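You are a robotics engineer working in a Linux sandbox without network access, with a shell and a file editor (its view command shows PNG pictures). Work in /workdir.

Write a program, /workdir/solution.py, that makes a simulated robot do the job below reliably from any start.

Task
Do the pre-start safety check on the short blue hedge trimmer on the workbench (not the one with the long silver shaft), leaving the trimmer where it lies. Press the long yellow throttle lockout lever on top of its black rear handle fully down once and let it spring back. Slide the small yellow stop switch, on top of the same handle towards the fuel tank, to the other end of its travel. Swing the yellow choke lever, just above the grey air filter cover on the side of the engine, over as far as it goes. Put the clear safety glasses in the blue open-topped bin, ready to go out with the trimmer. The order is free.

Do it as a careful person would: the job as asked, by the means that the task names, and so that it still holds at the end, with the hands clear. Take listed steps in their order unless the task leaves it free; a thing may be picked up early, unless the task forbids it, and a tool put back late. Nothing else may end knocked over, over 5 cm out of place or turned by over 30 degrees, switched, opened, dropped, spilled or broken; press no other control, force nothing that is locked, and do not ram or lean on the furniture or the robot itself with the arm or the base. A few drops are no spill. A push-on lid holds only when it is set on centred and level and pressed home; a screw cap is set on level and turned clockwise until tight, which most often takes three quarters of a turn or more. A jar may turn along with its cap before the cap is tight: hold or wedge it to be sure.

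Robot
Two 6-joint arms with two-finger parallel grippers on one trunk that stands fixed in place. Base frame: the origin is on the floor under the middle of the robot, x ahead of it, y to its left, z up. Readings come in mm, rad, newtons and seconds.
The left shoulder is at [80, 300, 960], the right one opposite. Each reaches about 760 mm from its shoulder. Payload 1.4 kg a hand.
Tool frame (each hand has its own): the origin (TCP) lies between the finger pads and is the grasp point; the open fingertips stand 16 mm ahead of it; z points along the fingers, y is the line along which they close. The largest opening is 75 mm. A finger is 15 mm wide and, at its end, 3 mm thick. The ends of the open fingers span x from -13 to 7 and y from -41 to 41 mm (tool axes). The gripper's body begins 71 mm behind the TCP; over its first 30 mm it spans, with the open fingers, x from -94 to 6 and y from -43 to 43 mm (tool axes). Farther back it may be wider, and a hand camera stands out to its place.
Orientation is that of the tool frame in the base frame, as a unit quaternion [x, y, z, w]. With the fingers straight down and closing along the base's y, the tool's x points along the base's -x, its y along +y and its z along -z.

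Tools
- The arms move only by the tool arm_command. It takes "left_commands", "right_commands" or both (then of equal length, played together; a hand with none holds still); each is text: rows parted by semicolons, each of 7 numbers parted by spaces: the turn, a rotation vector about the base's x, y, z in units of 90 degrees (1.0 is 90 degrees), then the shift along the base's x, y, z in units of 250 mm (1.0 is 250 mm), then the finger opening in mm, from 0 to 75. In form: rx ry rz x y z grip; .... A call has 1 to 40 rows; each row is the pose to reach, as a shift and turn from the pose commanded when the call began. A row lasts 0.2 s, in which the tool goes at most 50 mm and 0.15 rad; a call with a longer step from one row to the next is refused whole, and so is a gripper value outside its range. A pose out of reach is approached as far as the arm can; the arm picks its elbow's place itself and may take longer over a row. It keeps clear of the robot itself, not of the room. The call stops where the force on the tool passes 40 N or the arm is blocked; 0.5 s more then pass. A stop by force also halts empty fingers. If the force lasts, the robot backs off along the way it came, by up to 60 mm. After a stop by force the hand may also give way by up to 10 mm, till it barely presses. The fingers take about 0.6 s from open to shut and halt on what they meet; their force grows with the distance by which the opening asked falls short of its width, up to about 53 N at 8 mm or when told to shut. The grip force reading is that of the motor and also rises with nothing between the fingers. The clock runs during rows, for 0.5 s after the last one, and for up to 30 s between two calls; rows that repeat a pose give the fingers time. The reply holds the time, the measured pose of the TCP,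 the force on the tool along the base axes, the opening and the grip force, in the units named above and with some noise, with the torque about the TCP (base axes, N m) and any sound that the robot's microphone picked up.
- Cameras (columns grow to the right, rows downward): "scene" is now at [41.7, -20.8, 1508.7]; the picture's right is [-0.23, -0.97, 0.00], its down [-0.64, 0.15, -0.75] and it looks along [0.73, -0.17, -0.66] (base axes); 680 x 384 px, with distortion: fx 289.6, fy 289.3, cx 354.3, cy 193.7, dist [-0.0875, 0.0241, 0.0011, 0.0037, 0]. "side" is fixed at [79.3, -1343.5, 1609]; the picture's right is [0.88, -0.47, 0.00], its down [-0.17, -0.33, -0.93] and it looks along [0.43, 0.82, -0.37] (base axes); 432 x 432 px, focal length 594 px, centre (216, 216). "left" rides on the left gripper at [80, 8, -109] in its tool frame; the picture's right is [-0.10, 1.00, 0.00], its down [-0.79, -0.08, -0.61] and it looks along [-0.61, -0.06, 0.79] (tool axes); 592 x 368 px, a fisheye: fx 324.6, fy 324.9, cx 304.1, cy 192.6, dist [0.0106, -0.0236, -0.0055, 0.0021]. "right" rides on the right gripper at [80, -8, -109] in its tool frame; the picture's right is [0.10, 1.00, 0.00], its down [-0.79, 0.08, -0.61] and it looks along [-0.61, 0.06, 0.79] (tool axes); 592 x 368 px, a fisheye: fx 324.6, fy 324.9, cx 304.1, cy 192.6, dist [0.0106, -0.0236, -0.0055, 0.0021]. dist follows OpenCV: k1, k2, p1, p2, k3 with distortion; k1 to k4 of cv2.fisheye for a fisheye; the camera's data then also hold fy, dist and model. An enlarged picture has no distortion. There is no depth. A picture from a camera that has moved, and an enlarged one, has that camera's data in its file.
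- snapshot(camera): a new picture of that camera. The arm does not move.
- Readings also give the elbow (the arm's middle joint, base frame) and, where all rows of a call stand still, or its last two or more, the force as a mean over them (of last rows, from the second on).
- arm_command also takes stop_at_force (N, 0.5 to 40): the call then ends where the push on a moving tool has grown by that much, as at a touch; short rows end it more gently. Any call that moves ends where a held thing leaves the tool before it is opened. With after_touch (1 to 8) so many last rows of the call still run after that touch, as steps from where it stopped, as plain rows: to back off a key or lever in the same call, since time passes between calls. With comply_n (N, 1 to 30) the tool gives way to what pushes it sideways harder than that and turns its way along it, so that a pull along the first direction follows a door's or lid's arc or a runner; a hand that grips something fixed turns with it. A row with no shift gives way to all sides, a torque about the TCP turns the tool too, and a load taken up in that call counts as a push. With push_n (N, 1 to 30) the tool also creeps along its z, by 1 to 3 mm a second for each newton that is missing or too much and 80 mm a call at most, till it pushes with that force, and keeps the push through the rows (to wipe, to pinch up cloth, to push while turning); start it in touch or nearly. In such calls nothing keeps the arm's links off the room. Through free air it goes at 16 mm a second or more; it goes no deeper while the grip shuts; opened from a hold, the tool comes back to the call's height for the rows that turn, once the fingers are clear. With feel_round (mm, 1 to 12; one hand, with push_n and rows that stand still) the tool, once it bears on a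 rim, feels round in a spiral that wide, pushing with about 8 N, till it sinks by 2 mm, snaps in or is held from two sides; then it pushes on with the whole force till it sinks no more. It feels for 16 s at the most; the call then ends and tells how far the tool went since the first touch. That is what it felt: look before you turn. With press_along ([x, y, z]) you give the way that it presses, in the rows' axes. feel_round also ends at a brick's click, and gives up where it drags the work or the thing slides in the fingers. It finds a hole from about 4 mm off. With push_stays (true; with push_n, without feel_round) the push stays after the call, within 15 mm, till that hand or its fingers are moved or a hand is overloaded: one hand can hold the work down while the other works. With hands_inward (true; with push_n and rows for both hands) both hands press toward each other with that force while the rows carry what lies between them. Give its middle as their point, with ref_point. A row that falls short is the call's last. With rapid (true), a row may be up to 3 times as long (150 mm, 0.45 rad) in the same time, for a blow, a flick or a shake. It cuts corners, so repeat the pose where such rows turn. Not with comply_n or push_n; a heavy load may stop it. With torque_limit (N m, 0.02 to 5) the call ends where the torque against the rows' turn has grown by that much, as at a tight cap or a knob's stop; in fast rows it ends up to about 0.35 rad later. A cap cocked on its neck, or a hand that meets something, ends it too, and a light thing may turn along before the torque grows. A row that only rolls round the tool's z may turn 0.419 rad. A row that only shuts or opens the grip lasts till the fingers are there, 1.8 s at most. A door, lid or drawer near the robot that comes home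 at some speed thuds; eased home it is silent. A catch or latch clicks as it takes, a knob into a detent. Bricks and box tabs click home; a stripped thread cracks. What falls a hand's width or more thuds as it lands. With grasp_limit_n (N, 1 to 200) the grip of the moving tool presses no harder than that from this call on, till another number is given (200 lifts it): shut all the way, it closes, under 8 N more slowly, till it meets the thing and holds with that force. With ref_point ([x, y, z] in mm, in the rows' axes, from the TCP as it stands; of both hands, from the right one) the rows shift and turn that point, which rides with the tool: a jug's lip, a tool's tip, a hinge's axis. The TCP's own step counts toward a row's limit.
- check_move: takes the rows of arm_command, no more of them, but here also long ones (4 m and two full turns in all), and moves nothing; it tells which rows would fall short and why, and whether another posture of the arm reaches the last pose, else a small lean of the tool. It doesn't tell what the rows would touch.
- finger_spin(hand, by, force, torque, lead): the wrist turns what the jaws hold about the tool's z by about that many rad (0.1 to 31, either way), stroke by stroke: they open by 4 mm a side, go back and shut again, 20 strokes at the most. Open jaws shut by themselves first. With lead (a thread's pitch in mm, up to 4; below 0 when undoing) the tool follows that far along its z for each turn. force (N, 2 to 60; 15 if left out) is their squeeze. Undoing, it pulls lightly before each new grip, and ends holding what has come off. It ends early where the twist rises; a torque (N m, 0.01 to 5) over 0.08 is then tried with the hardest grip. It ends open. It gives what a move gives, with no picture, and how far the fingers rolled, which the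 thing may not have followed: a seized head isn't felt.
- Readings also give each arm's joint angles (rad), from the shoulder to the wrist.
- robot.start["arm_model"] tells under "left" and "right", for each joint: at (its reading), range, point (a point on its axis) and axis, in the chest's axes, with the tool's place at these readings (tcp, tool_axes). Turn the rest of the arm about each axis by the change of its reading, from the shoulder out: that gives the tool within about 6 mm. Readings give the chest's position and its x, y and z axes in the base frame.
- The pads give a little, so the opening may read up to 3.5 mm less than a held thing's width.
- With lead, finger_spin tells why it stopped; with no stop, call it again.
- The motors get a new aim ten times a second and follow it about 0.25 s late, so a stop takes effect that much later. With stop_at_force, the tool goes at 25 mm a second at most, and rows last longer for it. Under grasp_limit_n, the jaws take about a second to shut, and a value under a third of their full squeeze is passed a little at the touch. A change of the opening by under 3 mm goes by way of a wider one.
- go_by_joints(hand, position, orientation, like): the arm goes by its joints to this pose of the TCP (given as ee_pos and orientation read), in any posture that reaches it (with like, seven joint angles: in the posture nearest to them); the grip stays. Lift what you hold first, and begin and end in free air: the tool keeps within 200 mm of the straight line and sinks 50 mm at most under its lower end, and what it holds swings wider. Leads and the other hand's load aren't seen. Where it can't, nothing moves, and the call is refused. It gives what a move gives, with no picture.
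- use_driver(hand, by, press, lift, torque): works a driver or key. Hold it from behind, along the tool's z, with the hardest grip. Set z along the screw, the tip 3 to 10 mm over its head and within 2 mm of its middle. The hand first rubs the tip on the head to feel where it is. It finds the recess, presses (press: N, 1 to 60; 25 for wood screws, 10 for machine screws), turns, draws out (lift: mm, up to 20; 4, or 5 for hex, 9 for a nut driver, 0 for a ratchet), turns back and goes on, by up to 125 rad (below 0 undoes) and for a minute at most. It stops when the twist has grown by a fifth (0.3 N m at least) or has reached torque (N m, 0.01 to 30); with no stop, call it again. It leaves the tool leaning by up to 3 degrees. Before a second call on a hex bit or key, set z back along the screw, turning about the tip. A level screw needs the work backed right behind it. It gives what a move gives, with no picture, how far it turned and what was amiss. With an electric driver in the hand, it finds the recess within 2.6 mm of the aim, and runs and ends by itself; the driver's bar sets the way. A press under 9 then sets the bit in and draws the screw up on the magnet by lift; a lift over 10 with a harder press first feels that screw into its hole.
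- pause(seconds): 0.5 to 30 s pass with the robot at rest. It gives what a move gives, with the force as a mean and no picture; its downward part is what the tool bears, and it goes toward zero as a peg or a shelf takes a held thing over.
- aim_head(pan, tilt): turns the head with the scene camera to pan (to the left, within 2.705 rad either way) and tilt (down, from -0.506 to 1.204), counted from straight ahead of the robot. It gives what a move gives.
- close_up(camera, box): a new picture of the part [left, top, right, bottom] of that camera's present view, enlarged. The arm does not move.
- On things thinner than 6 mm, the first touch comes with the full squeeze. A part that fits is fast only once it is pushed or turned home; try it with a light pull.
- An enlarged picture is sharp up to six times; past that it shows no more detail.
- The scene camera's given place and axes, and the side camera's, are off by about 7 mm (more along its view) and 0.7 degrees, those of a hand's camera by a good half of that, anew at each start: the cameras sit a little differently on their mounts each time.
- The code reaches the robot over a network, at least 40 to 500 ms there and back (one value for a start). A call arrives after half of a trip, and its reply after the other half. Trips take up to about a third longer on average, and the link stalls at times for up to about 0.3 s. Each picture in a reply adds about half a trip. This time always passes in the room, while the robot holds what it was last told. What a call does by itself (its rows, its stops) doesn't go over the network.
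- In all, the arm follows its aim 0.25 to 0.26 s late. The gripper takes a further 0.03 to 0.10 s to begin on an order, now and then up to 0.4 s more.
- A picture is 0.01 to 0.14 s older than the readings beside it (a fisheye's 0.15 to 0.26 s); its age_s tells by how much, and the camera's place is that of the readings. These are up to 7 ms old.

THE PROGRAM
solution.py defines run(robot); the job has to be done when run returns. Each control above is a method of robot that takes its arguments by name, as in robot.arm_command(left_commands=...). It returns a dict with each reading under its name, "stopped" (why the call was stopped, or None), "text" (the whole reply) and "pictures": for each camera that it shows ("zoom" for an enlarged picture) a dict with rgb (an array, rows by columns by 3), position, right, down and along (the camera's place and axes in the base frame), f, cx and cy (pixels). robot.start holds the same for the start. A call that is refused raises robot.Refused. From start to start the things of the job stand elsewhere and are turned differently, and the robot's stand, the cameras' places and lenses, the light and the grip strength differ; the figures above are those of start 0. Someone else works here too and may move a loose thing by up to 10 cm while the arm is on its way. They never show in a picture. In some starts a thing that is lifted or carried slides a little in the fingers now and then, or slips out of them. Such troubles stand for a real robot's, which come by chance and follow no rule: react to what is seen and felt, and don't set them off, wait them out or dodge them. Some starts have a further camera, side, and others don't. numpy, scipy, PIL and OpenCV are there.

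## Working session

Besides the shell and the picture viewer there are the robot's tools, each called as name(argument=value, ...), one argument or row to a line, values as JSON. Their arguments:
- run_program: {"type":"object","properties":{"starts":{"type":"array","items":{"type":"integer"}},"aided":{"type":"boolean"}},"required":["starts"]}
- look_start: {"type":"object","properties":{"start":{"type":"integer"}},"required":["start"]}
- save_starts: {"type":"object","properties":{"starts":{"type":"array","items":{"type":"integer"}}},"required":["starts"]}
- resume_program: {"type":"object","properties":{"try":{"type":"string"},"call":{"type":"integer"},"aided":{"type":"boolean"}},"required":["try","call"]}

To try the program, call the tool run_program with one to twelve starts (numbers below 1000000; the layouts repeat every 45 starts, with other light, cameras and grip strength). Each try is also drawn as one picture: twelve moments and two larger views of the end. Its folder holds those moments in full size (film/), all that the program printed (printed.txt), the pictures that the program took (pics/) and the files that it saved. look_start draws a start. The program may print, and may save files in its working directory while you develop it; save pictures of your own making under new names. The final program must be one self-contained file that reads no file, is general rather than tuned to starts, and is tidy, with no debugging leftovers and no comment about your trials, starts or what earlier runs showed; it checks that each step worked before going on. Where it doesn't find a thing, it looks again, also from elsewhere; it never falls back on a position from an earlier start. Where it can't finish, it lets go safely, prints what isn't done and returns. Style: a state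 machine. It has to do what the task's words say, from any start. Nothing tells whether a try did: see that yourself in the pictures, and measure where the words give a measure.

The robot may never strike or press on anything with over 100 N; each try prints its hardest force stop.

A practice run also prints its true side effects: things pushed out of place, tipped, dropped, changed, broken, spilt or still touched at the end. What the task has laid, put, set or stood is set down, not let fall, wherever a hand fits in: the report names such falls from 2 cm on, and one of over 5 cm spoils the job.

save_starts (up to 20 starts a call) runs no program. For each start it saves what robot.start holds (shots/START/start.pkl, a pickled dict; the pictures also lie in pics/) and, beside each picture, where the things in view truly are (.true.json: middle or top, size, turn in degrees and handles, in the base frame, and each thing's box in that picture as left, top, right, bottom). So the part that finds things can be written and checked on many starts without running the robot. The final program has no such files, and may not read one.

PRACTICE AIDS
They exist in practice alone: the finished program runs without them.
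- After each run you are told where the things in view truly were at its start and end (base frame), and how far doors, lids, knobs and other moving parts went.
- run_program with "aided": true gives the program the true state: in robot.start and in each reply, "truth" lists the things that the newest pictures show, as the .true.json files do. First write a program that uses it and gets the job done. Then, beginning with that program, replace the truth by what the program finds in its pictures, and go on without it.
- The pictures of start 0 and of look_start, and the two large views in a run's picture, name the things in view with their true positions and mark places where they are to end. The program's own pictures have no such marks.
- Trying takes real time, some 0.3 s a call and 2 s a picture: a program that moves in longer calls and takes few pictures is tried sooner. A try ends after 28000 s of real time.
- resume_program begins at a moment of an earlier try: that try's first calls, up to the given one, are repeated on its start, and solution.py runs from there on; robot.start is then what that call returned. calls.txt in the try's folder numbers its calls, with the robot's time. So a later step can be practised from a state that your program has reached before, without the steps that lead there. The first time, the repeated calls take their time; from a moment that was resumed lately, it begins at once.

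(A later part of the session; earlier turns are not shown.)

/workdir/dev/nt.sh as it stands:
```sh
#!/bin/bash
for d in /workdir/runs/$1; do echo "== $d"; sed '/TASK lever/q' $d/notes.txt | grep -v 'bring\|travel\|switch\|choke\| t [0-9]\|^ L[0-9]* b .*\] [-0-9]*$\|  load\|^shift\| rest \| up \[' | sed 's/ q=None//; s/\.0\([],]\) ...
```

```bash
cd /workdir/dev; cp -r src src_067; cat src/50_job.py
```

```text
# ---------------------------------------------------------------- the job

class Job:
    """A state machine: each state is a method that returns the next one, or None at the end."""

    TASKS = {"glasses": "putting the safety glasses in the bin", "lever": "pressing the throttle lockout lever",
             "switch": "sliding the stop switch", "choke": "swinging the choke lever"}
    TRIES = 10       # for each task
    PATIENCE = 16    # troubles in all

    def __init__(self, robot):
        self.robot = robot
        self.arms = [Arm(robot, side) for side in ("left", "right")]
        self.head = Head(robot)
        self.trimmer, self.bin = Trimmer(), Bin()
        self.glasses = Glasses(self.trimmer)
        self.done = dict.fromkeys(self.TASKS, False)
        self.tries, self.troubles = collections.Counter(), 0
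        self.sighted = {}       # where each thing was found
        self.arm = None         # the arm at work
        self.edge = None        # a frame on the bench's front edge
        self.plan = None        # how it is to take the glasses to the bin
        self.grips_tried = []   # the hand's poses for picking them up so far
        self.taken_at = None    # where it picked them up, while it holds them

    # ---- states

    def stow(self):
        """Brings the hands up from in front of the bench."""
        self.trimmer.pose = self.trimmer.guess(self.head.view)
        for arm in self.arms:
            x, y, z = arm.pose.p
            arm.move(Pose(arm.pose.R, [x - 15, y, max(z, BENCH_Z + 90)]))
            arm.play(arm.path((arm.posture_at(arm.pose)[0], *FOLDED)))
        return self.survey

    def survey(self):
        """Rests the arms, finds the trimmer and reads how its switch and choke stand."""
        for arm in self.arms:
            self.clear_view(arm)
        self.arm = None
        self.head.face(self.work_area().mean(0))
        if not self.find(self.trimmer, self.head, self.wide_views()):
            raise Trouble("the trimmer could not be found")
        self.done.update({name: self.trimmer.states[name] > 0.91 for name in ("switch", "choke")})
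        return self.next_task

    def next_task(self):
        states = {"glasses": self.find_glasses, "lever": self.press_lever,
                  "switch": self.slide_switch, "choke": self.swing_choke}
        for task, state in states.items():
            if not self.done[task] and self.tries[task] < self.TRIES:
                self.tries[task] += 1
                note("TASK", task, self.tries[task])  #DEV
                return state
        return self.finish

    def find_glasses(self):
        glasses = self.glasses
        glasses.forget()
        if not self.find(self.bin, self.head, self.wide_views()):
            raise Trouble("the bin could not be found")
        if not self.find(glasses, self.head, self.close_views()):
            arm = self.take_up(self.arms_near(self.bin)[0])
            self.find(glasses, arm, self.hand_views(arm))
        if glasses.pose and not self.bin.holds(glasses.pose(GLASSES_MIDDLE)):
            return self.plan_glasses
        return self.inspect_bin

    def plan_glasses(self):
        room, glasses = self.room(self.glasses), self.glasses.pose
        self.edge = bench_edge(self.head.face(glasses.p), self.trimmer.pose)
        arms, spots = self.arms_near(self.bin), free_spots(self.edge, room, glasses)
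        self.take_up(arms[0])
        self.plan = Transfer(arms, room, glasses, self.bin.pose, spots, self.grips_tried)
        self.take_up(self.plan.arm)
        return self.slide_glasses if self.plan.sliding else self.pick_glasses

    def slide_glasses(self):
        self.grasp(45)
        self.let_go(self.arm.raised(self.taken_at, 4), self.taken_at)
        return self.survey

    def pick_glasses(self):
        arm, plan = self.arm, self.plan
        offset = self.grasp(25)
        arm.move(arm.raised(self.taken_at, 10), arm.raised(self.taken_at, 55), step=12)
        self.check_load(arm.look())
        if not plan.stage:
            return self.carry_glasses
        self.set_down(plan.stage.shifted(offset))
        return self.survey

    def carry_glasses(self):
        """Takes the glasses to where the hand has a good view of the bin, keeping them over the bench if it can."""
        arm, plan = self.arm, self.plan
        hover = arm.posture_at(plan.over_bin(HOVERS[0]))

        def cost(pose):
            outside = max(0, 60 - self.edge.local(pose(plan.load.p))[0])
            return norm(arm.posture_at(pose) - hover) / 100 + outside / 150 - 2 * self.bin_framed(pose)

        self.check_load(self.view_bin(cost))
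        self.aim_release(0.7)
        return self.place_glasses

    def place_glasses(self):
        """Comes down in steps, checking the glasses and the bin at each one."""
        arm, plan = self.arm, self.plan
        self.travel(arm, arm.posture_at(plan.over_bin(HOVERS[0])))
        for above, height in zip(HOVERS[:1] + HOVERS, HOVERS):
            arm.move(plan.over_bin(above), plan.over_bin(height), step=15)
            arm.mark()
            view = arm.look()
            self.check_load(view)
            if self.bin_was_moved():
                arm.retrace()
                return self.carry_glasses
            if self.bin.track(view, (5, 0.8)):
                self.aim_release(0.3)
        self.let_go(plan.over_bin(HOVERS[-1]), plan.over_bin(-5))
        return self.inspect_bin

    def inspect_bin(self):
        """Looks into the bin, and again from elsewhere for the parts of its floor that were hidden."""
        self.take_up(self.arms_near(self.bin)[0])
        eyes = []

        def cost(pose):
            eye = pose(HAND_CAMERA)
            repeats = sum(norm(eye - earlier) < 100 for earlier in eyes)
            return repeats - self.bin.floor_seen(eye, *eyes) - self.bin_framed(pose) / (1 + 2 * len(eyes))

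        for _ in range(3):
            view = self.view_bin(cost, 75)
            self.done["glasses"] = self.bin.shows_glasses(view)
            note(GLASSES_TRUE())  #DEV
            if self.done["glasses"]:
                return self.next_task
            eyes.append(view.eye)
        raise Trouble("the glasses are not seen in the bin")

    def press_lever(self):
        arm, trimmer = self.approach("lever", LEVER_GAP), self.trimmer
        for force in (15, 25):
            arm.set_fingers(0, force)
            self.done["lever"] = abs(arm.gap - HANDLE_GAP) < 4 and not trimmer.lever_is_up(arm.look())
            note("gap", arm.gap, self.done["lever"], TRUE())  #DEV
            if self.done["lever"]:
                break
        arm.set_fingers(LEVER_GAP)
        arm.retrace()
        if not self.done["lever"]:
            raise Trouble("the lockout lever did not go all the way down")
        if not trimmer.lever_is_up(self.look(trimmer, PARTS["lever"][0].mean(0), 8)):
            raise Trouble("the lockout lever was not seen to spring back")
        return self.next_task

    def slide_switch(self):
        arm, trimmer = self.approach("switch", SWITCH_GAP), self.trimmer
        arm.set_fingers(0, 10)
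        note("gap", arm.gap)  #DEV
        arm.set_fingers(SWITCH_GAP - 6)
        arm.retrace()
        view = self.look(trimmer, PARTS["switch"][0].mean(0), 8, unsure=["switch"])
        trimmer.states["switch"] = trimmer.state_of(view, "switch")
        self.done["switch"] = trimmer.states["switch"] > 0.8
        if not self.done["switch"]:
            raise Trouble("the stop switch did not go all the way")
        return self.next_task

    def swing_choke(self):
        """Leans the finger on the lever's end and draws it outwards at an even height; the survey checks it."""
        arm, frame = self.approach("choke", CHOKE_GAP), self.trimmer.pose
        del arm.trail[1:]    # straight out afterwards, so as not to brush the lever back
        hooked = arm.pose.turned(rotation(np.radians(8) * frame.R[:, 0]), arm.pose(RIGHT_TIP))
        arm.move(hooked.shifted((30 - 12 * self.trimmer.states["choke"]) * frame.R[:, 1]), step=6)
        for x in range(-68, -97, -3):
            tip = frame.local(arm.pose(RIGHT_TIP))
            note("  push", tip.round(), arm.force.round())  #DEV
            push = np.clip([x - tip[0], 2, CHOKE_HEIGHT - tip[2]], [-5, 0, -3], [0, 2, 1])
            arm.move(arm.pose.shifted(frame.R @ push))
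        arm.move(arm.pose.shifted(-15 * frame.R[:, 0]), step=8)
        arm.retrace()
        return self.survey

    def recover(self):
        """Lets go safely and backs away."""
        if self.arm:
            if self.arm.gap < EMPTY_GAP:
                self.taken_at = None
            if not self.taken_at and self.arm.grip == 0:
                self.arm.set_fingers(min(75, self.arm.gap + 18))
            self.arm.retrace()
            if self.taken_at:
                self.set_down(self.taken_at)
        return self.survey if self.troubles < self.PATIENCE else self.finish

    def finish(self):
        if self.arm:
            self.travel(self.arm, self.arm.rests[0])
        return None

    def state_after(self, trouble):
        print(f"Trouble: {trouble}.")
        note("TROUBLE", trouble)  #DEV
        self.troubles += 1
        return self.recover if self.troubles < self.PATIENCE + 3 else None

    def report(self):
        undone = [words for task, words in self.TASKS.items() if not self.done[task]]
        print(f"Not done: {'; '.join(undone)}." if undone else "The whole job is done.")

    # ---- looking round

    def find(self, thing, camera, views):
        if any(thing.search(view, camera) for view in views):
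            self.sighted[thing] = thing.pose
            return True
        return False

    def work_area(self):
        """Points round the trimmer and what lies near it, which the head should be able to see."""
        return self.trimmer.pose(grid_of([-200, 0], np.linspace(-650, 200, 8), [40]))

    def wide_views(self):
        yield self.head.view
        for heading in (0, -45, 45, -80, 80):
            yield self.head.face(turn("z", heading) @ [650, 0, BENCH_Z])

    def bench_places(self):
        """Places all over the bench, starting from between the trimmer and the bin."""
        middle = (self.trimmer.pose.p + self.bin.pose.p) / 2 - 120 * self.trimmer.pose.R[:, 0]
        offsets = sorted(grid_of([0, 250], span(700, 350), [0]), key=norm)
        return [middle + self.trimmer.pose.R @ offset for offset in offsets]

    def close_views(self):
        return (self.head.zoom(place, 620) for place in self.bench_places())

    def hand_views(self, arm):
        """Views of the nearer places from the hand, for what glare or clutter hides from the head."""
        for place in self.bench_places()[:4]:
            for pose in self.viewpoints(place, (45, 35, 55, 25), (380, 330, 440))[:1]:
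                self.travel(arm, arm.posture_at(pose), 75)
                yield arm.look()

    def viewpoints(self, point, rises, distances, turns=(0,), rolls=(0,), squints=(0,)):
        """Poses in free air and easy reach from which the hand's camera shows the point beyond the fingertips,
        or with a squint to one side of them."""
        arm, (rise, distance, aside, roll, squint) = self.arm, grid_of(rises, distances, turns, rolls, squints).T
        sight = tool_axes(bearing(point - arm.base) + aside, rise, roll)
        axes = sight @ turn("x", squint) @ turn("y", 20)
        poses = Pose(axes, point - distance[:, None] * sight[:, :, 2] - axes @ HAND_CAMERA)
        poses = poses[(arm.ease(poses) > 8) & (arm.posture_at(poses)[:, 2] > 42)]
        return poses[self.leeways(arm, poses).min(0) > 45]

    # ---- moving about

    def room(self, *without):
        return [BENCH] + [(thing.pose, thing.boxes) for thing in (self.trimmer, self.bin, self.glasses)
                          if thing.pose and thing not in without]

    def leeways(self, arm, poses):
        """How near the arm and its load come to each thing (rows) at each of the poses (columns)."""
        laden = arm is self.arm and self.taken_at
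        centres, radii = arm.spheres(poses, 0 if laden else max(arm.gap, 40))
        if laden:
            centres = np.hstack([centres, poses(self.plan.load(GLASSES))])
            radii = np.r_[radii, np.full(len(GLASSES), 2)]
        room = self.room(self.bin, self.glasses if laden else None)
        room += [(self.bin.pose, BIN_BLOCK)] if self.bin.pose else []
        return np.array([clearance([item], centres, radii) for item in room])

    def travel(self, arm, posture, grip=None):
        """To the posture, by that one of several ways which best keeps clear of things."""
        ends = np.array([arm.posture_at(arm.pose), posture], float)
        if not np.isfinite(ends).all():
            raise Trouble(f"the place is out of the {arm.side} arm's reach")
        ways = [[*(ends - np.outer(lifts, np.eye(6)[1])), posture] for lifts in grid_of(*[[0, 8, 16, 28]] * 2)]
        if not self.taken_at:
            ways += [[(ends[1, 0], *FOLDED), posture], [*[(swing, *FOLDED) for swing in ends[:, 0]], posture]]

        def cost(path):
            return (np.maximum(60 - self.leeways(arm, path), 0) ** 2).sum() + 60 * len(path.p)

        best = min((arm.path(*way) for way in ways), key=cost)
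        note("  travel", arm.side, len(best.p), self.leeways(arm, best).min(1).round())  #DEV
        arm.play(best, grip)

    def clear_view(self, arm):
        """Rests the arm where it hides least of the work from the head."""
        sights = np.linspace(self.head.view.eye, self.work_area(), 25)

        def hiding(posture):
            pose, joints = arm.forward(vec(*posture))
            links = np.vstack([np.linspace(arm.base, joints[0], 4), arm.spheres(pose, 0)[0][::3]])
            return self.leeways(arm, pose).min() < 50, (norm(sights[:, :, None] - links).min((0, 2)) < 90).sum()

        self.rest(arm, min(arm.rests, key=hiding))

    def rest(self, arm, posture):
        if np.abs(arm.posture_at(arm.pose) - posture).max() > 5:
            self.travel(arm, posture)

    def arms_near(self, thing):
        return sorted(self.arms, key=lambda arm: norm(thing.pose.p - arm.base))

    def take_up(self, arm):
        """Makes this the arm at work: folds the other one aside and checks its camera and its readings."""
        if arm is not self.arm:
            other, = set(self.arms) - {arm}
            self.rest(other, other.rests[0])
            self.arm = arm
            ARM[0] = arm  #DEV
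            if arm.camera_shift is None:
                self.find_camera(arm)
            self.align(arm)
        return arm

    def find_camera(self, arm):
        """Holds the open hand up against the ceiling to find where its camera sits."""
        for swing in (0, 25, -25):
            self.travel(arm, (self.trimmer.pose.yaw + swing, *RAISED), 75)
            picture = self.robot.close_up(camera=arm.side, box=[174, 20, 434, 280])["pictures"]["zoom"]
            shift = camera_shift(View(picture), arm.pose, arm.gap)
            note("shift", arm.side, shift if shift is None else shift.round(1))  #DEV
            if shift is not None and norm(shift) < 20:
                arm.camera_shift = shift
                return
        raise Trouble(f"the {arm.side} camera does not show the fingertips")

    def align(self, arm):
        """Corrects the arm's readings so that its camera sees the trimmer where the head has seen it."""
        trimmer = self.trimmer
        trimmer.pose = sighted = self.sighted[trimmer]
        middle = TRIMMER_MIDDLE + [0, np.clip(sighted.local(arm.base)[1], -100, 110), 15]
        for pose in self.viewpoints(sighted(middle), (20, 10, 30, 40), (330, 380, 290, 450))[:1]:
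            self.travel(arm, arm.posture_at(pose), 50)
            self.look(trimmer, middle, 45)
            found, trimmer.pose = trimmer.pose, sighted
            arm.correct(sighted @ found.inverse() @ arm.pose)

    # ---- working by the hand's camera

    def look(self, thing, target, reach=0, **options):
        view = self.arm.look()
        if not thing.track(view, target, reach, **options):
            raise Trouble(f"the {thing.name} could not be recognised from the hand")
        return view

    def bring(self, thing, goal, tolerance, step=15, frame=np.eye(3)):
        """Brings the hand to a pose in the thing's frame by sight; `frame` turns that frame to the tolerance's."""
        arm, strain = self.arm, np.zeros(3)

        def error(pose):
            return frame @ (goal(TIP) - thing.pose.local(pose(TIP)))

        arm.mark()
        for attempt in range(15):
            before = norm(error(arm.pose))
            pose = arm.pointing_at(thing.pose(goal(TIP)))
            if attempt == 0 or (np.abs(error(pose)) > 0.8 * tolerance).any():
                pose = thing.pose @ goal
            q0, e0, lead0 = arm.posture_at(arm.pose), error(arm.pose), arm.lead  #DEV
            arm.move(pose, step=step)
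            note("   bring", attempt, e0.round(), error(arm.pose).round(), "want", (arm.posture_at(pose) - q0).round(1), "got", (arm.posture_at(arm.pose) - q0).round(1), "lead", (arm.lead - lead0).round(1), arm.force.round())  #DEV
            strain = strain + error(arm.pose) if norm(error(arm.pose)) > 0.7 * before else np.zeros(3)
            if norm(strain) > 14:
                break
            if attempt % 3 == 2 or (np.abs(error(arm.pose)) < 0.8 * tolerance).all():
                self.look(thing, goal(TIP))
                if (np.abs(error(arm.pose)) < tolerance).all():
                    return
        raise Trouble(f"the hand could not be lined up with the {thing.name}")

    def approach(self, control, grip):
        """Takes the arm that reaches the control best along its route; returns that arm."""
        trimmer, (route_of, skews) = self.trimmer, ROUTES[control]

        def comfort(option):
            arm, skew = option
            ease = min(arm.ease(self.sighted[trimmer] @ pose) for pose, _ in route_of(skew))
            return min(ease, 12) - abs(skew) / 3 + (arm is self.arm)

        arm, skew = max(itertools.product(self.arms, skews), key=comfort)
        note(control, arm.side, skew, round(comfort((arm, skew))))  #DEV
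        route = route_of(skew)
        self.take_up(arm)
        self.travel(arm, arm.posture_at(trimmer.pose @ route[0][0]), grip)
        self.look(trimmer, route[-1][0](TIP), 35)
        for pose, tolerance in route[1:]:
            self.bring(trimmer, pose, tolerance, step=max(6, min(15, norm(trimmer.pose(pose.p) - arm.pose.p) / 3)))
        return arm

    # ---- handling the glasses

    def grasp(self, margin):
        """Grips the glasses as planned and notes where they would be `margin` clear of things.

        Returns how far from the planned place the hand has found them."""
        arm, glasses, plan = self.arm, self.glasses, self.plan
        planned, frame = glasses.pose @ plan.grip, turn("x", plan.rest)
        self.travel(arm, arm.posture_at(held_off(planned, STAND_OFF)), plan.gap)
        self.grips_tried.append(planned)
        self.look(glasses, plan.grip.p, 24)
        self.bring(glasses, held_off(plan.grip, 32, frame[2]), vec(6, 3.5, 4), frame=frame)
        self.bring(glasses, plan.grip, vec(6, 5, 4), step=10, frame=frame)
        arm.set_fingers(0, 15)
        note("gap", arm.gap)  #DEV
        if arm.gap < EMPTY_GAP:
            raise Trouble("the fingers missed the glasses")
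        arm.trail = []
        self.taken_at = arm.pose.shifted(way_out(arm, plan.room, self.edge, planned, plan.load, margin))
        return arm.pose.p - planned.p

    def view_bin(self, cost, grip=None):
        """A picture in which the hand has recognised the bin, from a viewpoint of low cost."""
        arm, eyes = self.arm, []
        for _ in range(4):
            poses = self.viewpoints(self.bin.pose([0, 0, 45]), range(20, 90, 8), (280, 320, 360, 410),
                                    turns=span(45, 15), rolls=span(90, 30), squints=span(25, 25))
            pose = min(poses, key=lambda pose: cost(pose) + sum(norm(pose(HAND_CAMERA) - eye) < 100 for eye in eyes))
            note("  view", len(poses.p), round(cost(pose), 2), self.bin_framed(pose).round(2), arm.posture_at(pose).round())  #DEV
            self.travel(arm, arm.posture_at(pose), grip)
            view = arm.look()
            if not self.bin_was_moved():
                if self.bin.track(view, (10, 1.2)):
                    return view
                eyes.append(view.eye)
        raise Trouble("the bin could not be recognised from the hand")

    def bin_framed(self, pose):
        """How much of the bin the hand's camera would show from there, past the fingers and their load."""
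        edges = pose.local(self.bin.pose(BIN_EDGES[:, :3]))
        seen = self.arm.can_see(edges)
        if self.taken_at:
            seen &= ~behind_boxes(self.plan.load.local(HAND_CAMERA), self.plan.load.local(edges), Glasses.boxes)
        return seen.mean()

    def bin_was_moved(self):
        """Has the head look past the arm at the bin; if its place has changed, notes that and plans for it."""
        before = self.sighted[self.bin]
        view = self.head.zoom(before(BIN_MIDDLE), 680)
        self.arm.mask(view)
        pose = self.bin.seen_again(view, before)
        if not pose or norm(pose(BIN_INSIDE) - before(BIN_INSIDE)).max() < 18:
            return False
        self.bin.pose = self.sighted[self.bin] = pose
        if self.taken_at:
            self.plan.renew(self.room(self.glasses), pose)
        return True

    def aim_release(self, freedom):
        """Adapts the plan to the bin as the hand has just seen it."""
        room = [(self.bin.pose, np.vstack([BIN_BOXES, GROUND])), (self.trimmer.pose, TRIMMER_BOXES)]
        self.plan.adapt(room, self.bin.pose, freedom)

    def check_load(self, view):
        """Makes sure that the glasses are still held, and sees how they sit in the fingers."""
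        arm, glasses = self.arm, self.glasses
        note("  load", arm.gap, GLASSES_TRUE())  #DEV
        if arm.gap < EMPTY_GAP:
            raise Trouble("the glasses slipped out of the fingers")
        glasses.pose = arm.pose @ self.plan.load
        eye, points = self.bin.pose.local(view.eye), self.bin.pose.local(glasses.pose(GLASSES))
        if behind_boxes(eye, points, BIN_BOXES).mean() < 0.1:
            glasses.track_held(view, arm.pose)
            self.plan.load = arm.pose.inverse() @ glasses.pose

    def let_go(self, above, pose):
        """Sets the glasses down at the pose, and feels just over them that they do not hang on a finger."""
        arm = self.arm
        arm.move(above, step=15)
        for back, up in ((0, 48), (48, 0), (55, 25), (0, 0)):
            arm.steer(pose, step=8)
            note("release", (pose.p - arm.pose.p).round(1), arm.gap, arm.force); arm.look(); note(GLASSES_TRUE())  #DEV
            arm.set_fingers(self.plan.gap)
            if back or up:
                arm.steer(arm.raised(arm.pose.backed(back), up), step=10)
                arm.set_fingers(0, 15)
                note("gap", arm.gap)  #DEV
                if arm.gap < EMPTY_GAP:
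                    break
        self.taken_at = None
        self.glasses.forget()
        arm.retrace()

    def set_down(self, pose):
        """Sets the glasses down on the bench, with the hand at this pose."""
        arm = self.arm
        self.travel(arm, arm.posture_at(arm.raised(pose, 80)))
        arm.mark()
        self.let_go(arm.raised(pose, 45), arm.raised(pose, -4))


def run(robot):
    job = Job(robot)
    state = job.stow
    while state:
        try:
            state = state()
        except (Trouble, robot.Refused, ValueError, IndexError, cv2.error) as trouble:    # a fit may break down too
            state = job.state_after(trouble)
    job.report()
```

```bash
cd /workdir/dev; ./nt.sh '067_*' 120
```

```text
== /workdir/runs/067_start494
TASK glasses 1|edge -160.0 0.3|correct right [-2.7 -0.7 1.4] [-12. -0. 2.]|pinch False 25 691|direct 251 377 1306 x=27 dip=39 lean=0 back=-0 -> fall=60 low=60 tilt=10 roll=8 clear=1 q=[0 58 29 36 15 16]|ideal [ 41. 45. 61. 69. 79. 112.]|staged 97 [ 628. -202. 944.] -124 [65. 61. 67.] 66.0 [-20 0]|stage right [ 629. -202. 956.] [ -2. 45. 57. 56. -45. -85.]|plan 0 97 27 x=38 dip=48 lean=20 back=-18 -> fall=64 low=60 tilt=15 roll=8 clear=1 q=[0 58 29 36 15 16]| L5 g 0.86 j=3/1 tip=[ 72 -15 81]| L6 g 0.85 j=3/3 tip=[ 44 -14 42]| L7 g 0.84 j=2/2 tip=[45 -8 45]| L8 g 0.81 j=1/0 tip=[ 46 -12 45]| L9 g 0.81 j=3/1 tip=[ 31 -14 20]|gap 4.4|way out [0. 0. 0.] 29.0 29.0 13.0 140.0| L10 g held 0.67/0.67 j=4/3 tip=[ 28 -14 19]|release [-0.7 2.4 -3.8] 4.6 [-6.1 1.7 -0.7]|[([627 -206 948] -121 20 [915 982])|gap 0.2|TASK glasses 2|edge -160.0 0.3|correct right [ 0.1 -0.1 -0.1] [-2. -2. -1.]|pinch False 11 767|direct 67 405 1312 x=45 dip=90 lean=0 back=-0 -> fall=24 low=-12 tilt=68 roll=-23 clear=2 q=[0 61 30 26 21 -17]|ideal [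 45. 48. 70. 87. 103. 113.]|plan 0 67 24 x=46 dip=90 lean=30 back=-24 -> fall=24 low=-12 tilt=68 roll=-23 clear=2 q=[0 61 30 26 21 -17]| L16 g 0.95 j=4/1 tip=[ 55 -34 88]| L17 g 0.94 j=2/1 tip=[ 46 -21 50]| L18 g 0.64 j=3/0 tip=[37 -4 21]|gap 4.4|way out [0. 6. 0.] 19.0 25.0 36.0 63.0| L19 g held 0.71/0.67 j=5/6 tip=[ 37 -12 24]| view 501 -1.03 0.89 [12. 27. 60. 45. 16. 21.]| L21 b 0.88/0.94/1 j=5/1 tip=[-110 188 160]| L22 g held 0.81/0.81 j=3/2 tip=[ 37 -14 26]|re 52 f25| L23 g held 0.84/0.84 j=2/1 tip=[ 36 -14 27]| L25 b 0.79/0.00/0 LOST j=0/0 tip=[-10 11 265]| L26 g held 0.86/0.86 j=3/2 tip=[ 33 -14 25]| L28 b 0.67/0.17/0 LOST j=0/0 tip=[ -3 9 229]| L29 g held 0.84/0.84 j=2/1 tip=[ 33 -15 27]| L31 b 0.84/0.50/0 j=2/0 tip=[ 15 9 171]|re 71 f28| L33 b 0.99/0.23/1 LOST j=6/0 tip=[ 23 8 130]|release [ 9. 3.5 -32. ] 4.4 [-3. 0. 0.6]|[([736 -356 991] -65 78 [913 1068])|gap 0.1| view 651 -1.51 0.71 [ -9. 22. 72. 24. 6. 101.]| L35 b 0.90/0.87/1 j=5/1 tip=[-69 32 232]| pale 1181 0.69|[([746 -382 944] -79 90 [920 969])|TASK lever 1|
== /workdir/runs/067_start518
TASK glasses 1|edge -216.0 0.3|correct right [-1.5 0.6 -3.2] [-5. 11. 2.]|pinch False 5 4|direct 204 1986 607 x=39 dip=58 lean=0 back=-0 -> fall=45 low=20 tilt=42 roll=-22 clear=1 q=[-9 62 31 15 6 -17]|ideal [107. 132. 146. 151. 169. 179.]|staged 143 [ 564. -260. 944.] -92 [124. 121. 131.] 34.0 [20 0]|stage right [ 566. -259. 953.] [ 11. 34. 73. 60. 43. 100.]|plan 0 143 7 x=18 dip=49 lean=10 back=10 -> fall=56 low=38 tilt=37 roll=-22 clear=1 q=[-9 62 31 15 6 -17]| L5 g 0.86 j=4/1 tip=[-10 -9 77]| L6 g 0.81 j=2/1 tip=[ 10 -18 48]| L7 g 0.77 j=2/2 tip=[ 23 -16 23]| L8 g 0.75 j=2/1 tip=[ 25 -18 13]| L9 g 0.76 j=2/1 tip=[ 26 -20 23]| L10 g 0.76 j=1/0 tip=[ 26 -21 17]|gap 4.1|way out [0. 0. 0.] 45.0 45.0 27.0 32.0| L11 g held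 0.81/0.81 j=2/3 tip=[ 26 -18 17]|release [-0.9 3.7 -1.2] 4.6 [-2.9 -0.4 0.6]|[([567 -264 956] -95 21 [924 987])|gap 0.0|TASK glasses 2|edge -216.0 0.29|correct right [ 0.4 -0.1 -0.2] [-2. 1. -1.]|pinch False 4 19|direct 149 2325 563 x=45 dip=85 lean=0 back=0 -> fall=38 low=5 tilt=64 roll=-16 clear=2 q=[-8 60 30 22 13 -9]|ideal [150. 155. 160. 170. 176. 195.]|plan 0 149 14 x=46 dip=85 lean=20 back=-16 -> fall=38 low=5 tilt=64 roll=-16 clear=2 q=[-8 60 30 22 13 -9]| L17 g 0.93 j=5/1 tip=[ 54 -25 89]| L18 g 0.91 j=2/0 tip=[ 48 -17 50]| L19 g 0.70 j=4/1 tip=[ 37 -11 22]|gap 4.0|way out [0. 0. 0.] 69.0 69.0 58.0 59.0| L20 g held 0.74/0.74 j=3/1 tip=[ 40 -11 17]| view 309 -1.35 0.91 [ 1. 29. 57. 42. -5. 10.]| L22 b 0.89/0.91/1 j=6/1 tip=[179 115 148]| L23 g held 0.87/0.87 j=1/0 tip=[ 40 -11 18]|re 141 f39| L24 g held 0.76/0.76 j=2/0 tip=[ 40 -11 20]| L26 b 0.82/0.17/0 LOST j=1/0 tip=[-19 85 269]| L27 g held 0.82/0.82 j=0/1 tip=[ 40 -11 20]| L29 b 0.72/0.27/1 LOST j=4/0 tip=[-23 75 243]| L30 g held 0.88/0.88 j=1/0 tip=[ 39 -12 20]| L32 b 0.67/0.83/2 LOST j=6/1 tip=[-30 54 190]| L34 b 0.99/0.37/2 LOST j=7/0 tip=[-32 49 131]|release [ 5.8 -1.4 -19.3] 4.0 [-3.3 -0.4 -0.1]|[([735 -416 1000] -64 65 [923 1076])|gap 0.2| view 356 -1.72 0.86 [ -5. 43. 45. 28. -5. -99.]| L36 b 0.90/1.07/1 j=7/1 tip=[ 27 43 213]| pale 800 0.86|[([737 -405 944] -35 90 [920 969])|TASK lever 1|
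== /workdir/runs/067_start519
TASK glasses 1|edge -216.0 0.28|correct right [ 2.3 -2.3 -0.1] [16. 1. -2.]|pinch False 0 8|direct 63 2122 1757 x=44 dip=85 lean=0 back=-0 -> fall=24 low=-12 tilt=73 roll=-20 clear=2 q=[-13 61 29 24 27 -10]|plan 0 63 15 x=45 dip=85 lean=20 back=-16 -> fall=24 low=-12 tilt=73 roll=-20 clear=2 q=[-13 61 29 24 27 -10]| L5 g 0.93 j=3/1 tip=[ 57 -31 83]| L6 g 0.88 j=2/1 tip=[ 42 -17 53]| L7 g 0.78 j=9/1 tip=[ 43 -14 25]| L8 g 0.78 j=1/1 tip=[ 37 -11 21]|gap 4.9|way out [0. 0. 0.] 51.0 51.0 69.0 27.0| L9 g held 0.88/0.88 j=8/2 tip=[ 34 -13 15]| view 564 -1.36 1.0 [-2. 18. 56. 59. -3. 11.]| L11 b 0.93/0.82/1 j=9/1 tip=[-222 119 203]| L12 g held 0.83/0.83 j=1/0 tip=[ 33 -13 15]|re 113 f36| L13 g held 0.93/0.93 j=1/1 tip=[ 31 -14 16]| L15 b 0.32/0.00/0 LOST j=0/0 tip=[-13 -92 272]| L16 g held 0.90/0.90 j=2/1 tip=[ 33 -15 16]| L18 b 0.73/0.17/0 LOST j=0/0 tip=[ 0 -93 227]| L20 b 0.77/0.37/0 LOST j=3/0 tip=[ 15 -91 179]| L22 b 0.99/0.00/0 LOST j=0/0 tip=[ 22 -91 128]|release [ 3.9 1.2 -14.1] 5.0 [ 4.1 -1.1 1.1]|[([720 -534 990] -81 76 [912 1068])|gap 0.0| view 650 -1.52 0.72 [ -9. 35. 42. 43. 1. -104.]| L24 b 0.92/1.00/1 j=6/1 tip=[-46 -4 235]| pale 1306 0.8|[([730 -518 953] -81 90 [903 1003])|TASK lever 1|
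== /workdir/runs/067_start523
TASK glasses 1|edge -216.0 0.3|correct right [ 3.9 0.4 -1. ] [11. -6. -3.]|pinch False 0 9|direct 70 1431 1775 x=45 dip=85 lean=0 back=0 -> fall=22 low=-2 tilt=53 roll=-1 clear=1 q=[-10 58 30 30 10 6]|ideal [27. 29. 35. 35. 49. 78.]|staged 51 [ 562. -269. 944.] -87 [43. 45. 42.] 15.0 [-10 0]|stage right [ 563. -269. 949.] [ -1. 35. 67. 62. -35. -84.]|plan 0 51 1 x=-18 dip=54 lean=0 back=0 -> fall=40 low=27 tilt=23 roll=-1 clear=1 q=[-10 58 30 30 10 6]| L5 g 0.90 j=2/1 tip=[ 0 -20 85]| L6 g 0.79 j=3/0 tip=[ -9 -17 44]| L7 g 0.85 j=1/0 tip=[-23 -18 20]|gap 3.8|way out [-18. -6. 0.] 10.0 27.0 42.0 30.0| L8 g held 0.61/0.61 j=3/2 tip=[-23 -20 18]|release [ 1.7 0.2 -10.6] 3.8 [-1.9 0.2 0.4]|[([561 -259 953] -83 13 [925 981])|gap 0.1|TASK glasses 2|edge -216.0 0.29|correct right [-0.3 -0.2 -0. ] [0. 1. 2.]|pinch False 7 17|direct 43 1747 1802 x=-45 dip=85 lean=0 back=0 -> fall=17 low=-12 tilt=55 roll=15 clear=2 q=[-11 58 32 27 -8 14]|plan 0 43 15 x=-46 dip=85 lean=20 back=-16 -> fall=17 low=-12 tilt=55 roll=15 clear=2 q=[-11 58 32 27 -8 14]| L14 g 1.00 j=2/0 tip=[-51 -32 87]| L15 g 0.98 j=1/1 tip=[-44 -17 51]| L16 g 0.77 j=2/1 tip=[-42 -5 22]|gap 3.9|way out [0. 0. 0.] 72.0 72.0 64.0 51.0| L17 g held 0.84/0.84 j=3/3 tip=[-41 -12 21]| view 589 -1.18 0.92 [ -6. 28. 45. 52. 20. -33.]| L19 b 0.96/0.97/1 j=5/1 tip=[118 108 225]| L20 g held 0.78/0.78 j=5/5 tip=[-44 -10 18]|re 28 f17| L21 g held 0.73/0.73 j=3/1 tip=[-42 -11 20]| L23 b 0.00/0.00/0 LOST j=0/0 tip=[ 7 8 254]| L24 g held 0.67/0.67 j=1/1 tip=[-42 -11 21]| L26 b 0.40/0.30/0 LOST j=3/0 tip=[ -6 6 213]| L28 b 0.91/0.67/1 j=4/1 tip=[-18 5 164]|re 29 f18| L30 b 0.99/0.13/0 LOST j=0/0 tip=[-24 3 116]|release [ -0.1 0.7 -18.2] 4.0 [ 5.8 -1.1 3.2]|[([731 -421 980] -149 59 [905 1055])|gap 0.0| view 699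 -1.61 0.92 [ -10. 12. 65. 34. -9. -103.]| L32 b 0.87/0.98/0 j=5/0 tip=[106 72 304]| pale 823 0.69|[([730 -364 944] -150 90 [920 969])|TASK lever 1|
== /workdir/runs/067_start525
TASK glasses 1|edge -224.0 0.29|correct right [-0.4 -0.1 0.7] [22. -1. 0.]|pinch False 0 4|direct 84 2117 2000 x=37 dip=74 lean=0 back=0 -> fall=16 low=-8 tilt=40 roll=-21 clear=1 q=[-3 58 31 36 2 -26]|ideal [19. 22. 24. 25. 27. 33.]|staged 33 [ 543. -324. 945.] -74 [30. 28. 33.] 7.0 [0 0]|stage right [ 543. -324. 945.] [ 3. 29. 78. 58. 38. 63.]|plan 0 33 2 x=18 dip=49 lean=0 back=-0 -> fall=29 low=22 tilt=24 roll=-21 clear=1 q=[-3 58 31 36 2 -26]| L5 g 0.92 j=63/15 tip=[-69 -20 76]| L6 g 0.80 j=17/3 tip=[ -5 -19 48]| !! None ["right hand out of reach approached as far as the arm can: row 2 (row 2: the arm can't take that pose from this posture; short by 24.0 mm an|TROUBLE the hand could not be lined up with the glasses|TASK glasses 2|edge -224.0 0.3|correct right [0. 0. 0.2] [-1. 0. -0.]|pinch False 7 5|direct 89 2151 2000 x=35 dip=79 lean=0 back=-0 -> fall=28 low=-12 tilt=70 roll=11 clear=3 q=[3 62 32 32 27 30]|ideal [ 3. 6. 10. 23. 25. 33.]|staged 46 [ 553. -261. 945.] 108 [21. 40. 16.] 40.0 [-10 0]|stage right [ 555. -261. 939.] [ -7. 35. 67. 59. -33. -78.]|plan 0 46 8 x=-49 dip=61 lean=10 back=-8 -> fall=22 low=9 tilt=24 roll=11 clear=3 q=[3 62 32 32 27 30]| L12 g 0.90 j=7/2 tip=[-81 -3 89]| L13 g 0.88 j=3/1 tip=[-56 -6 47]| L14 g 0.76 j=1/1 tip=[-44 -5 15]|gap 3.7|way out [0. 0. 0.] 29.0 29.0 24.0 53.0| L15 g held 0.62/0.62 j=3/2 tip=[-47 -8 16]|release [ -1.1 -1.7 -14.4] 3.9 [-3.2 0.7 2. ]|[([532 -246 950] 106 9 [919 980])|gap 0.0|TASK glasses 3|edge -232.0 0.25|correct right [-0. 0.2 -0.3] [ 1. -1. 0.]|pinch False 8 9|direct 22 2740 2000 x=18 dip=49 lean=0 back=0 -> fall=10 low=1 tilt=20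 roll=8 clear=4 q=[4 62 32 31 31 28]|plan 0 22 14 x=18 dip=49 lean=10 back=10 -> fall=10 low=1 tilt=20 roll=8 clear=4 q=[4 62 32 31 31 28]| L21 g 0.82 j=12/2 tip=[28 -7 79]| L22 g 0.74 j=1/1 tip=[ 24 -17 47]| L23 g 0.69 j=1/1 tip=[ 11 -22 19]|gap 4.5|way out [0. 0. 0.] 45.0 45.0 59.0 66.0| L24 g held 0.69/0.50 LOST j=21/4 tip=[ -9 -16 16]| view 447 -1.18 0.86 [11. 29. 64. 45. 58. 4.]| L26 b 0.95/0.92/5 j=20/1 tip=[131 -70 161]| L27 g held 0.58/0.58 j=4/2 tip=[ 8 -21 19]|re 5 f8| L28 g held 0.64/0.58 j=12/1 tip=[ -3 -18 17]| L30 b 0.83/0.83/1 j=5/0 tip=[-16 -46 211]|re 5 f7| L31 g held 0.65/0.54 j=14/4 tip=[-16 -13 14]| L33 b 0.93/0.97/0 j=2/0 tip=[-25 -46 172]|re 6 f7| L34 g held 0.62/0.62 j=2/1 tip=[-18 -13 14]| L36 b 0.93/0.88/0 j=2/0 tip=[-35 -36 121]|re 7 f8| L38 b 0.82/0.81/0 j=2/0 tip=[-39 -36 78]|re 7 f8|release [ 1.5 1.7 -19.1] 4.5 [-6.1 0.5 -3. ]|[([724 -334 968] 141 17 [927 1009])|gap 0.2| view 697 -1.78 0.78 [ -9. 27. 46. 50. 2. 104.]| L40 b 0.91/0.69/2 j=14/1 tip=[ 57 -48 285]| pale 1412 1.0|[([731 -344 945] 130 0 [924 967])|TASK lever 1|
== /workdir/runs/067_start526
TASK glasses 1|edge -212.0 0.3|correct right [ 0.8 -0.2 -0.3] [-3. 0. -3.]|pinch False 7 18|direct 83 1858 969 x=45 dip=85 lean=0 back=0 -> fall=27 low=-8 tilt=64 roll=-22 clear=2 q=[-8 61 29 20 11 -19]|ideal [ 58. 105. 112. 115. 134. 139.]|plan 0 83 19 x=46 dip=85 lean=20 back=-16 -> fall=27 low=-8 tilt=64 roll=-22 clear=2 q=[-8 61 29 20 11 -19]| L5 g 0.93 j=51/12 tip=[ 98 -24 91]| L6 g 0.86 j=36/4 tip=[ 80 -16 51]| L7 g 0.90 j=3/3 tip=[ 46 -16 48]| L8 g 0.64 j=1/3 tip=[40 -8 21]|gap 4.4|way out [0. 0. 0.] 53.0 53.0 81.0 41.0| L9 g held 0.82/0.81 j=6/3 tip=[41 -8 13]| view 412 -1.14 0.9 [-15. 25. 65. 41. -24. -9.]| L11 b 0.95/0.81/1 j=5/1 tip=[ 136 -125 133]| L12 g held 0.81/0.81 j=1/3 tip=[41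 -8 14]|re 92 f32| L13 g held 0.92/0.92 j=4/3 tip=[ 39 -11 17]| L15 b 0.85/0.03/0 LOST j=0/0 tip=[ 15 -22 273]| L16 g held 0.91/0.91 j=1/1 tip=[ 40 -11 16]| L18 b 0.75/0.27/0 LOST j=1/0 tip=[ 0 -19 228]| L20 b 0.81/0.47/0 j=2/0 tip=[-11 -18 182]|re 100 f33| L22 b 0.99/0.23/1 LOST j=5/0 tip=[-22 -14 121]|release [ -2.1 4.4 -13.2] 4.2 [-1.9 0.9 1.2]|[([751 -434 987] -50 66 [910 1064])|gap 0.4| view 486 -1.65 0.85 [-13. 22. 51. 42. 9. 104.]| L24 b 0.86/0.71/8 j=27/0 tip=[103 -96 324]| pale 837 0.8|[([741 -430 944] -39 90 [920 969])|TASK lever 1|
== /workdir/runs/067_start531
TASK glasses 1|edge -216.0 0.3|correct right [ 4.6 -0.8 -0.6] [16. -6. -1.]|pinch False 10 9|direct 81 1794 2000 x=-12 dip=78 lean=0 back=0 -> fall=23 low=-12 tilt=75 roll=-10 clear=8 q=[4 61 32 22 28 4]|ideal [ 6. 14. 18. 19. 22. 23.]|staged 47 [ 565. -337. 945.] -63 [33. 30. 34.] 30.0 [10 0]|stage right [ 566. -337. 949.] [ 8. 32. 73. 60. 42. 88.]|plan 0 47 12 x=-29 dip=50 lean=10 back=10 -> fall=25 low=17 tilt=23 roll=-10 clear=8 q=[4 61 32 22 28 4]| L5 g 0.81 j=8/1 tip=[-52 -2 71]| L6 g 0.76 j=4/2 tip=[-34 -17 60]| L7 g 0.75 j=1/1 tip=[-36 -11 46]| L8 g 0.69 j=5/5 tip=[-30 -19 19]|gap 4.6|way out [6. 0. 0.] 49.0 43.0 18.0 31.0| L9 g held 0.58/0.54 j=6/3 tip=[-20 -15 14]|release [ 1.5 -0.3 -3.5] 4.5 [-2.6 -0.1 -0.4]|[([566 -330 951] -62 12 [924 977])|gap 0.0|TASK glasses 2|edge -220.0 0.3|correct right [-0.2 -0.2 -0.1] [-2. -2. -2.]|pinch False 0 21|direct 36 2558 2000 x=-38 dip=64 lean=0 back=-0 -> fall=15 low=-12 tilt=46 roll=12 clear=3 q=[5 58 44 4 42 27]|plan 0 36 15 x=-38 dip=64 lean=20 back=-18 -> fall=15 low=-12 tilt=46 roll=12 clear=3 q=[5 58 44 4 42 27]| L15 g 0.88 j=1/2 tip=[-32 -33 88]| L16 g 0.92 j=2/1 tip=[-33 -18 45]| L17 g 0.86 j=3/1 tip=[-35 -8 20]|gap 4.0|way out [-12. -6. 0.] 12.0 25.0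 76.0 43.0| L18 g held 0.83/0.83 j=4/5 tip=[-37 -12 20]| view 477 -1.3 0.98 [11. 34. 55. 43. 59. 4.]| L20 b 0.95/0.95/1 j=3/1 tip=[ 121 -104 164]| L21 g held 0.71/0.71 j=1/1 tip=[-37 -13 20]|re 19 f15| L22 g held 0.72/0.72 j=3/1 tip=[-35 -15 22]| L24 b 0.00/0.00/0 LOST j=0/0 tip=[ -9 -37 247]| L25 g held 0.74/0.74 j=2/0 tip=[-36 -14 21]| L27 b 0.60/0.47/0 LOST j=2/0 tip=[-23 -29 199]| L28 g held 0.86/0.86 j=2/1 tip=[-35 -15 22]| L30 b 0.89/0.90/1 j=4/0 tip=[-29 -24 151]|re 19 f15| L32 b 0.85/0.86/0 j=2/0 tip=[-37 -23 104]|re 19 f15|release [ -2.3 -0.5 -20.6] 4.0 [-2.2 0.4 3.5]|[([745 -347 977] 174 48 [907 1047])|gap 0.5| view 555 -1.88 0.88 [ -5. 17. 59. 36. 10. 105.]| L34 b 0.92/0.72/1 j=10/0 tip=[ 65 -112 310]| pale 1142 1.0|[([780 -393 945] 144 0 [924 967])|TASK lever 1|
== /workdir/runs/067_start539
TASK glasses 1|edge -156.0 0.3|correct right [-3.3 -1. 1.8] [-3. -6. -1.]|pinch False 27 695|direct 261 356 1237 x=38 dip=44 lean=0 back=-0 -> fall=61 low=61 tilt=8 roll=4 clear=1 q=[0 58 30 35 13 9]|ideal [ 63. 103. 110. 113. 117. 138.]|staged 124 [ 641. -203. 944.] -124 [87. 87. 91.] 72.0 [-20 0]|stage right [ 643. -204. 955.] [ -1. 46. 55. 57. -45. -84.]|plan 0 124 32 x=38 dip=48 lean=20 back=-18 -> fall=65 low=61 tilt=14 roll=4 clear=1 q=[0 58 30 35 13 9]| L5 g 0.92 j=3/2 tip=[ 70 -17 77]| L6 g 0.85 j=1/1 tip=[ 46 -14 43]| L7 g 0.81 j=2/1 tip=[27 -9 20]|gap 4.5|way out [0. 0. 0.] 27.0 27.0 9.0 139.0| L8 g held 0.86/0.79 j=4/6 tip=[ 34 -15 22]|release [-0.3 2.9 -4.4] 4.5 [-7.5 1.3 -1.1]|[([634 -212 948] -120 21 [916 980])|gap 0.0|TASK glasses 2|edge -160.0 0.3|correct right [ 0.1 -0.2 0. ] [-2. 1. 0.]|pinch False 15 10000|direct 98 442 1237 x=44 dip=80 lean=0 back=-0 -> fall=31 low=-9 tilt=82 roll=-24 clear=1 q=[-2 62 30 22 22 -19]|ideal [ 57. 70. 112. 114. 117. 139.]|plan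 0 98 25 x=45 dip=80 lean=30 back=-24 -> fall=31 low=-9 tilt=82 roll=-24 clear=1 q=[-2 62 30 22 22 -19]| L14 g 0.84 j=4/2 tip=[ 59 -30 87]| L15 g 0.89 j=4/0 tip=[ 47 -20 50]| L16 g 0.67 j=7/2 tip=[ 40 -13 29]| L17 g 0.68 j=5/1 tip=[ 32 -10 22]|gap 5.4|way out [-6. 12. 0.] 10.0 22.0 31.0 66.0| L18 g held 0.73/0.73 j=5/3 tip=[ 32 -14 19]| view 490 -0.87 0.98 [18. 22. 63. 48. 20. 24.]| L20 b 0.87/0.97/1 j=8/1 tip=[-146 224 176]| L21 g held 0.85/0.85 j=2/1 tip=[ 30 -14 19]|re 94 f35| L22 g held 0.78/0.78 j=4/3 tip=[ 27 -17 22]| L24 b 0.71/0.00/0 LOST j=0/0 tip=[-13 -12 266]| L25 g held 0.89/0.89 j=1/1 tip=[ 27 -16 21]| L27 b 0.69/0.27/1 LOST j=6/0 tip=[ 5 -15 209]| L28 g held 0.88/0.88 j=2/1 tip=[ 29 -15 20]| L30 b 0.78/0.37/1 LOST j=6/0 tip=[ 11 -16 182]| L32 b 0.99/0.20/2 LOST j=7/0 tip=[ 21 -17 123]|release [ -5.8 1. -21. ] 5.4 [ 6.2 -1. 3.9]|[([748 -384 993] -62 82 [916 1070])|gap 0.4| view 643 -1.51 0.71 [ -9. 22. 71. 25. 7. 101.]| L34 b 0.87/0.87/1 j=2/1 tip=[-69 26 228]| pale 1288 0.69|[([738 -415 944] -81 90 [920 969])|TASK lever 1|
```

```bash
cd /workdir/runs; sed -n '/TASK lever/,$p' 067_start539/notes.txt | grep -v 'bring\|push' | cut -c1-170 | head -70; echo ------; sed -n '1,30p' 067_start525/notes.txt | cut -c1-260; cat 067_start525/printed.txt | tail -5
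```

```text
TASK lever 1
lever left 0 12
  travel right 17 [188. 203.  75.]
  travel left 17 [218. 350. 674.]
shift left [-0.8  0.8  2.8]
  travel left 11 [204. 121. 539.]
 L35 t 90/106 j=16/7 tip=[-161  117  187] gap=50 -0.0 -0.0 0.0 -0.0
correct left [ 4.8 -1.6 -5.1] [25. -0. -2.]
  travel left 17 [ 61.  64. 505.]
 L36 t 43/67 j=3/0 tip=[-101  147  111] gap=62 -0.0 -0.0 0.0 -0.0
 L37 t 38/44 j=4/0 tip=[-30 146 111] gap=62 -0.0 -0.0 0.0 -0.0
 L38 t 38/43 j=1/0 tip=[-27 149 112] gap=62 -0.0 -0.0 0.0 -0.0
 L39 t 20/20 LOST j=0/1 tip=[  3 151 110] gap=62 -0.0 -0.0 0.0 -0.0
TROUBLE the trimmer could not be recognised from the hand
  travel left 24 [ 61.  88. 525.]
 L40 t 102/106 [745 181 917] 0 -0.0 -0.0 0.0
   switch 0.05 37 33 22 11 -1 -14 -21
   choke 0.00 454 434 400 359 314 263 211
TASK lever 2
lever left 0 12
  travel left 17 [204. 124. 545.]
 L41 t 84/102 j=1/0 tip=[-166  111  203] gap=50 -0.0 -0.0 0.0 -0.0
correct left [-0.  -0.3 -0.2] [-0. -2. -0.]
  travel left 15 [ 61.  58. 499.]
 L42 t 59/72 j=2/0 tip=[-94 149 110] gap=62 -0.0 -0.0 0.0 -0.0
 L43 t 40/44 j=3/0 tip=[-28 145 110] gap=62 -0.0 -0.0 0.0 -0.0
 L44 t 31/37 j=1/0 tip=[-29 148 110] gap=62 -0.0 -0.0 0.0 -0.0
 L45 t 30/30 j=1/1 tip=[  4 150 111] gap=62 -0.0 -0.0 0.0 -0.0
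  lever area 1
gap 34.9 True {'lockout': 9.0, 'stop': -0.0, 'choke': 0.0, 'throttle': -0.0}
 L46 t 52/67 j=6/1 tip=[-98 147 106] gap=62 -0.0 0.0 -0.0 -0.0
  lever area 215
TASK switch 1
switch left 0 13
  travel left 18 [ 86.  28. 468.]
 L47 t 69/78 j=3/2 tip=[-62  75 162] gap=42 -0.0 0.0 -0.0 -0.0
 L48 t 47/52 j=3/1 tip=[  3  68 153] gap=42 -0.0 0.0 -0.0 -0.0
 L49 t 48/52 j=0/0 tip=[  3  73 153] gap=42 -0.0 0.0 -0.0 -0.0
 L50 t 42/48 j=0/0 tip=[  4  72 139] gap=42 -0.0 0.0 -0.0 -0.0
gap 18.4
 L51 t 66/74 j=4/1 tip=[-60  73 165] gap=36 -0.0 11.0 0.0 -0.0
   switch 1.02 -14 -14 -2 9 19 23 19
TASK choke 1
choke left 0 13
  travel left 12 [103.  40. 324.]
 L52 t 63/76 j=1/2 tip=[-138 -112  173] gap=75 -0.0 11.0 0.0 -0.0
 L53 t 54/65 j=3/0 tip=[-100 -111  154] gap=75 -0.0 11.0 0.0 -0.0
 L54 t 52/60 j=1/0 tip=[ -84 -109  147] gap=75 -0.0 11.0 0.0 -0.0
 L55 t 42/49 j=0/0 tip=[ -68 -110  144] gap=75 -0.0 11.0 0.0 -0.0
  travel left 28 [118.  65. 314.]
 L56 t 102/106 [745 180 916] 0 -0.0 11.0 45.0
   switch 1.05 -17 -7 4 15 28 35 31
   choke 0.97 274 312 362 409 460 492 446
------
  travel left 11 [210. 319.]
  travel right 11 [210. 368.]
 L0 t 112/116 [701 232 931] 0 -0.0 -0.0 0.0
   switch 0.00 72 61 41 21 3 -14 -25
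   choke 0.00 465 443 400 359 311 257 203
TASK glasses 1
 L1 b 0.97/0.88 [ 728 -374  934] -156
 L2 g 0.85 rest 0 [531 -85 928] 60
 L3 g 0.80 up [-0.02 -0.02  1.  ] hid 0.0 [531 -85 929] 61
edge -224.0 0.29
  travel right 17 [222. 370. 378. 339.]
shift right [ 7.9  0.6 -0.3]
  travel right 14 [156.  53. 140. 275.]
 L4 t 70/72 j=22/1 tip=[-171 -229  192] gap=50 -0.0 -0.0 0.0 -0.0
correct right [-0.4 -0.1  0.7] [22. -1.  0.]
pinch False 0 4
direct 84 2117 2000 x=37 dip=74 fwd=28 lean=0 back=0 q=None -> fall=16 low=-8 tilt=40 roll=-21 clear=1 q=[-3, 58, 31, 36, 2, -26]
ideal [19. 22. 24. 25. 27. 33.]
staged 33 [ 543. -324.  945.] -74 [30. 28. 33.] 7.0 [0 0]
stage right [ 543. -324.  945.] [ 3. 29. 78. 58. 38. 63.]
plan 0 33 2 x=18 dip=49 fwd=17 lean=0 back=-0 q=None -> fall=29 low=22 tilt=24 roll=-21 clear=1 q=[-3, 58, 31, 36, 2, -26]
  travel right 15 [ 83.  47.  40. 121.]
 L5 g 0.92 j=63/15 tip=[-69 -20  76] gap=26
   bring 0 [ 80.   2. -29.] [ 7. -9.  3.] want [  6.   25.  -37.8  16.7  -4.8  -8.8] got [  5.9  17.8 -23.9   9.2  -4.7  -8.6] lead [ 0.3  0.1 -0.  -0.6 -0.  -0. ] [-9. -4. -3.]
   bring 1 [ 7. -9.  3.] [ 2. -3.  3.] want [ 0.   0.   0.  -2.7 -0.2 -0. ] got [ 0.1 -0.4  1.5 -2.8 -0.1 -0.3] lead [ 0.  -1.8  0.6  0.   0.   0. ] [-8. -4. -4.]
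   bring 2 [ 2. -3.  3.] [-1.  2. -3.] want [ 0.  -0.   0.  -1.  -0.1  0. ] got [-0.1 -1.4  2.1 -2.6 -0.3 -0.1] lead [ 0. -0.  0.  0.  0.  0.] [-7. -3. -3.]
 L6 g 0.80 j=17/3 tip=[ -5 -19  48] gap=26
  !! None ["right hand out of reach, approached as far as the arm can: row 2 (row 2: the arm can't take that pose from this posture; short by 24.0 mm and 0.017 rad)"]
   bring 3 [16.  0. -1.] [ 14. -11.   7.] want [ 1.   nan  nan  nan -1.3 -2. ] got [  0.6   6.5 -11.7   9.   -0.7  -0.9] lead [ 0.   1.8 -0.6  0.6  0.  -0. ] [-5. -3.  1.]
TROUBLE the hand could not be lined up with the glasses
Trouble: the hand could not be lined up with the glasses.
The whole job is done.
```

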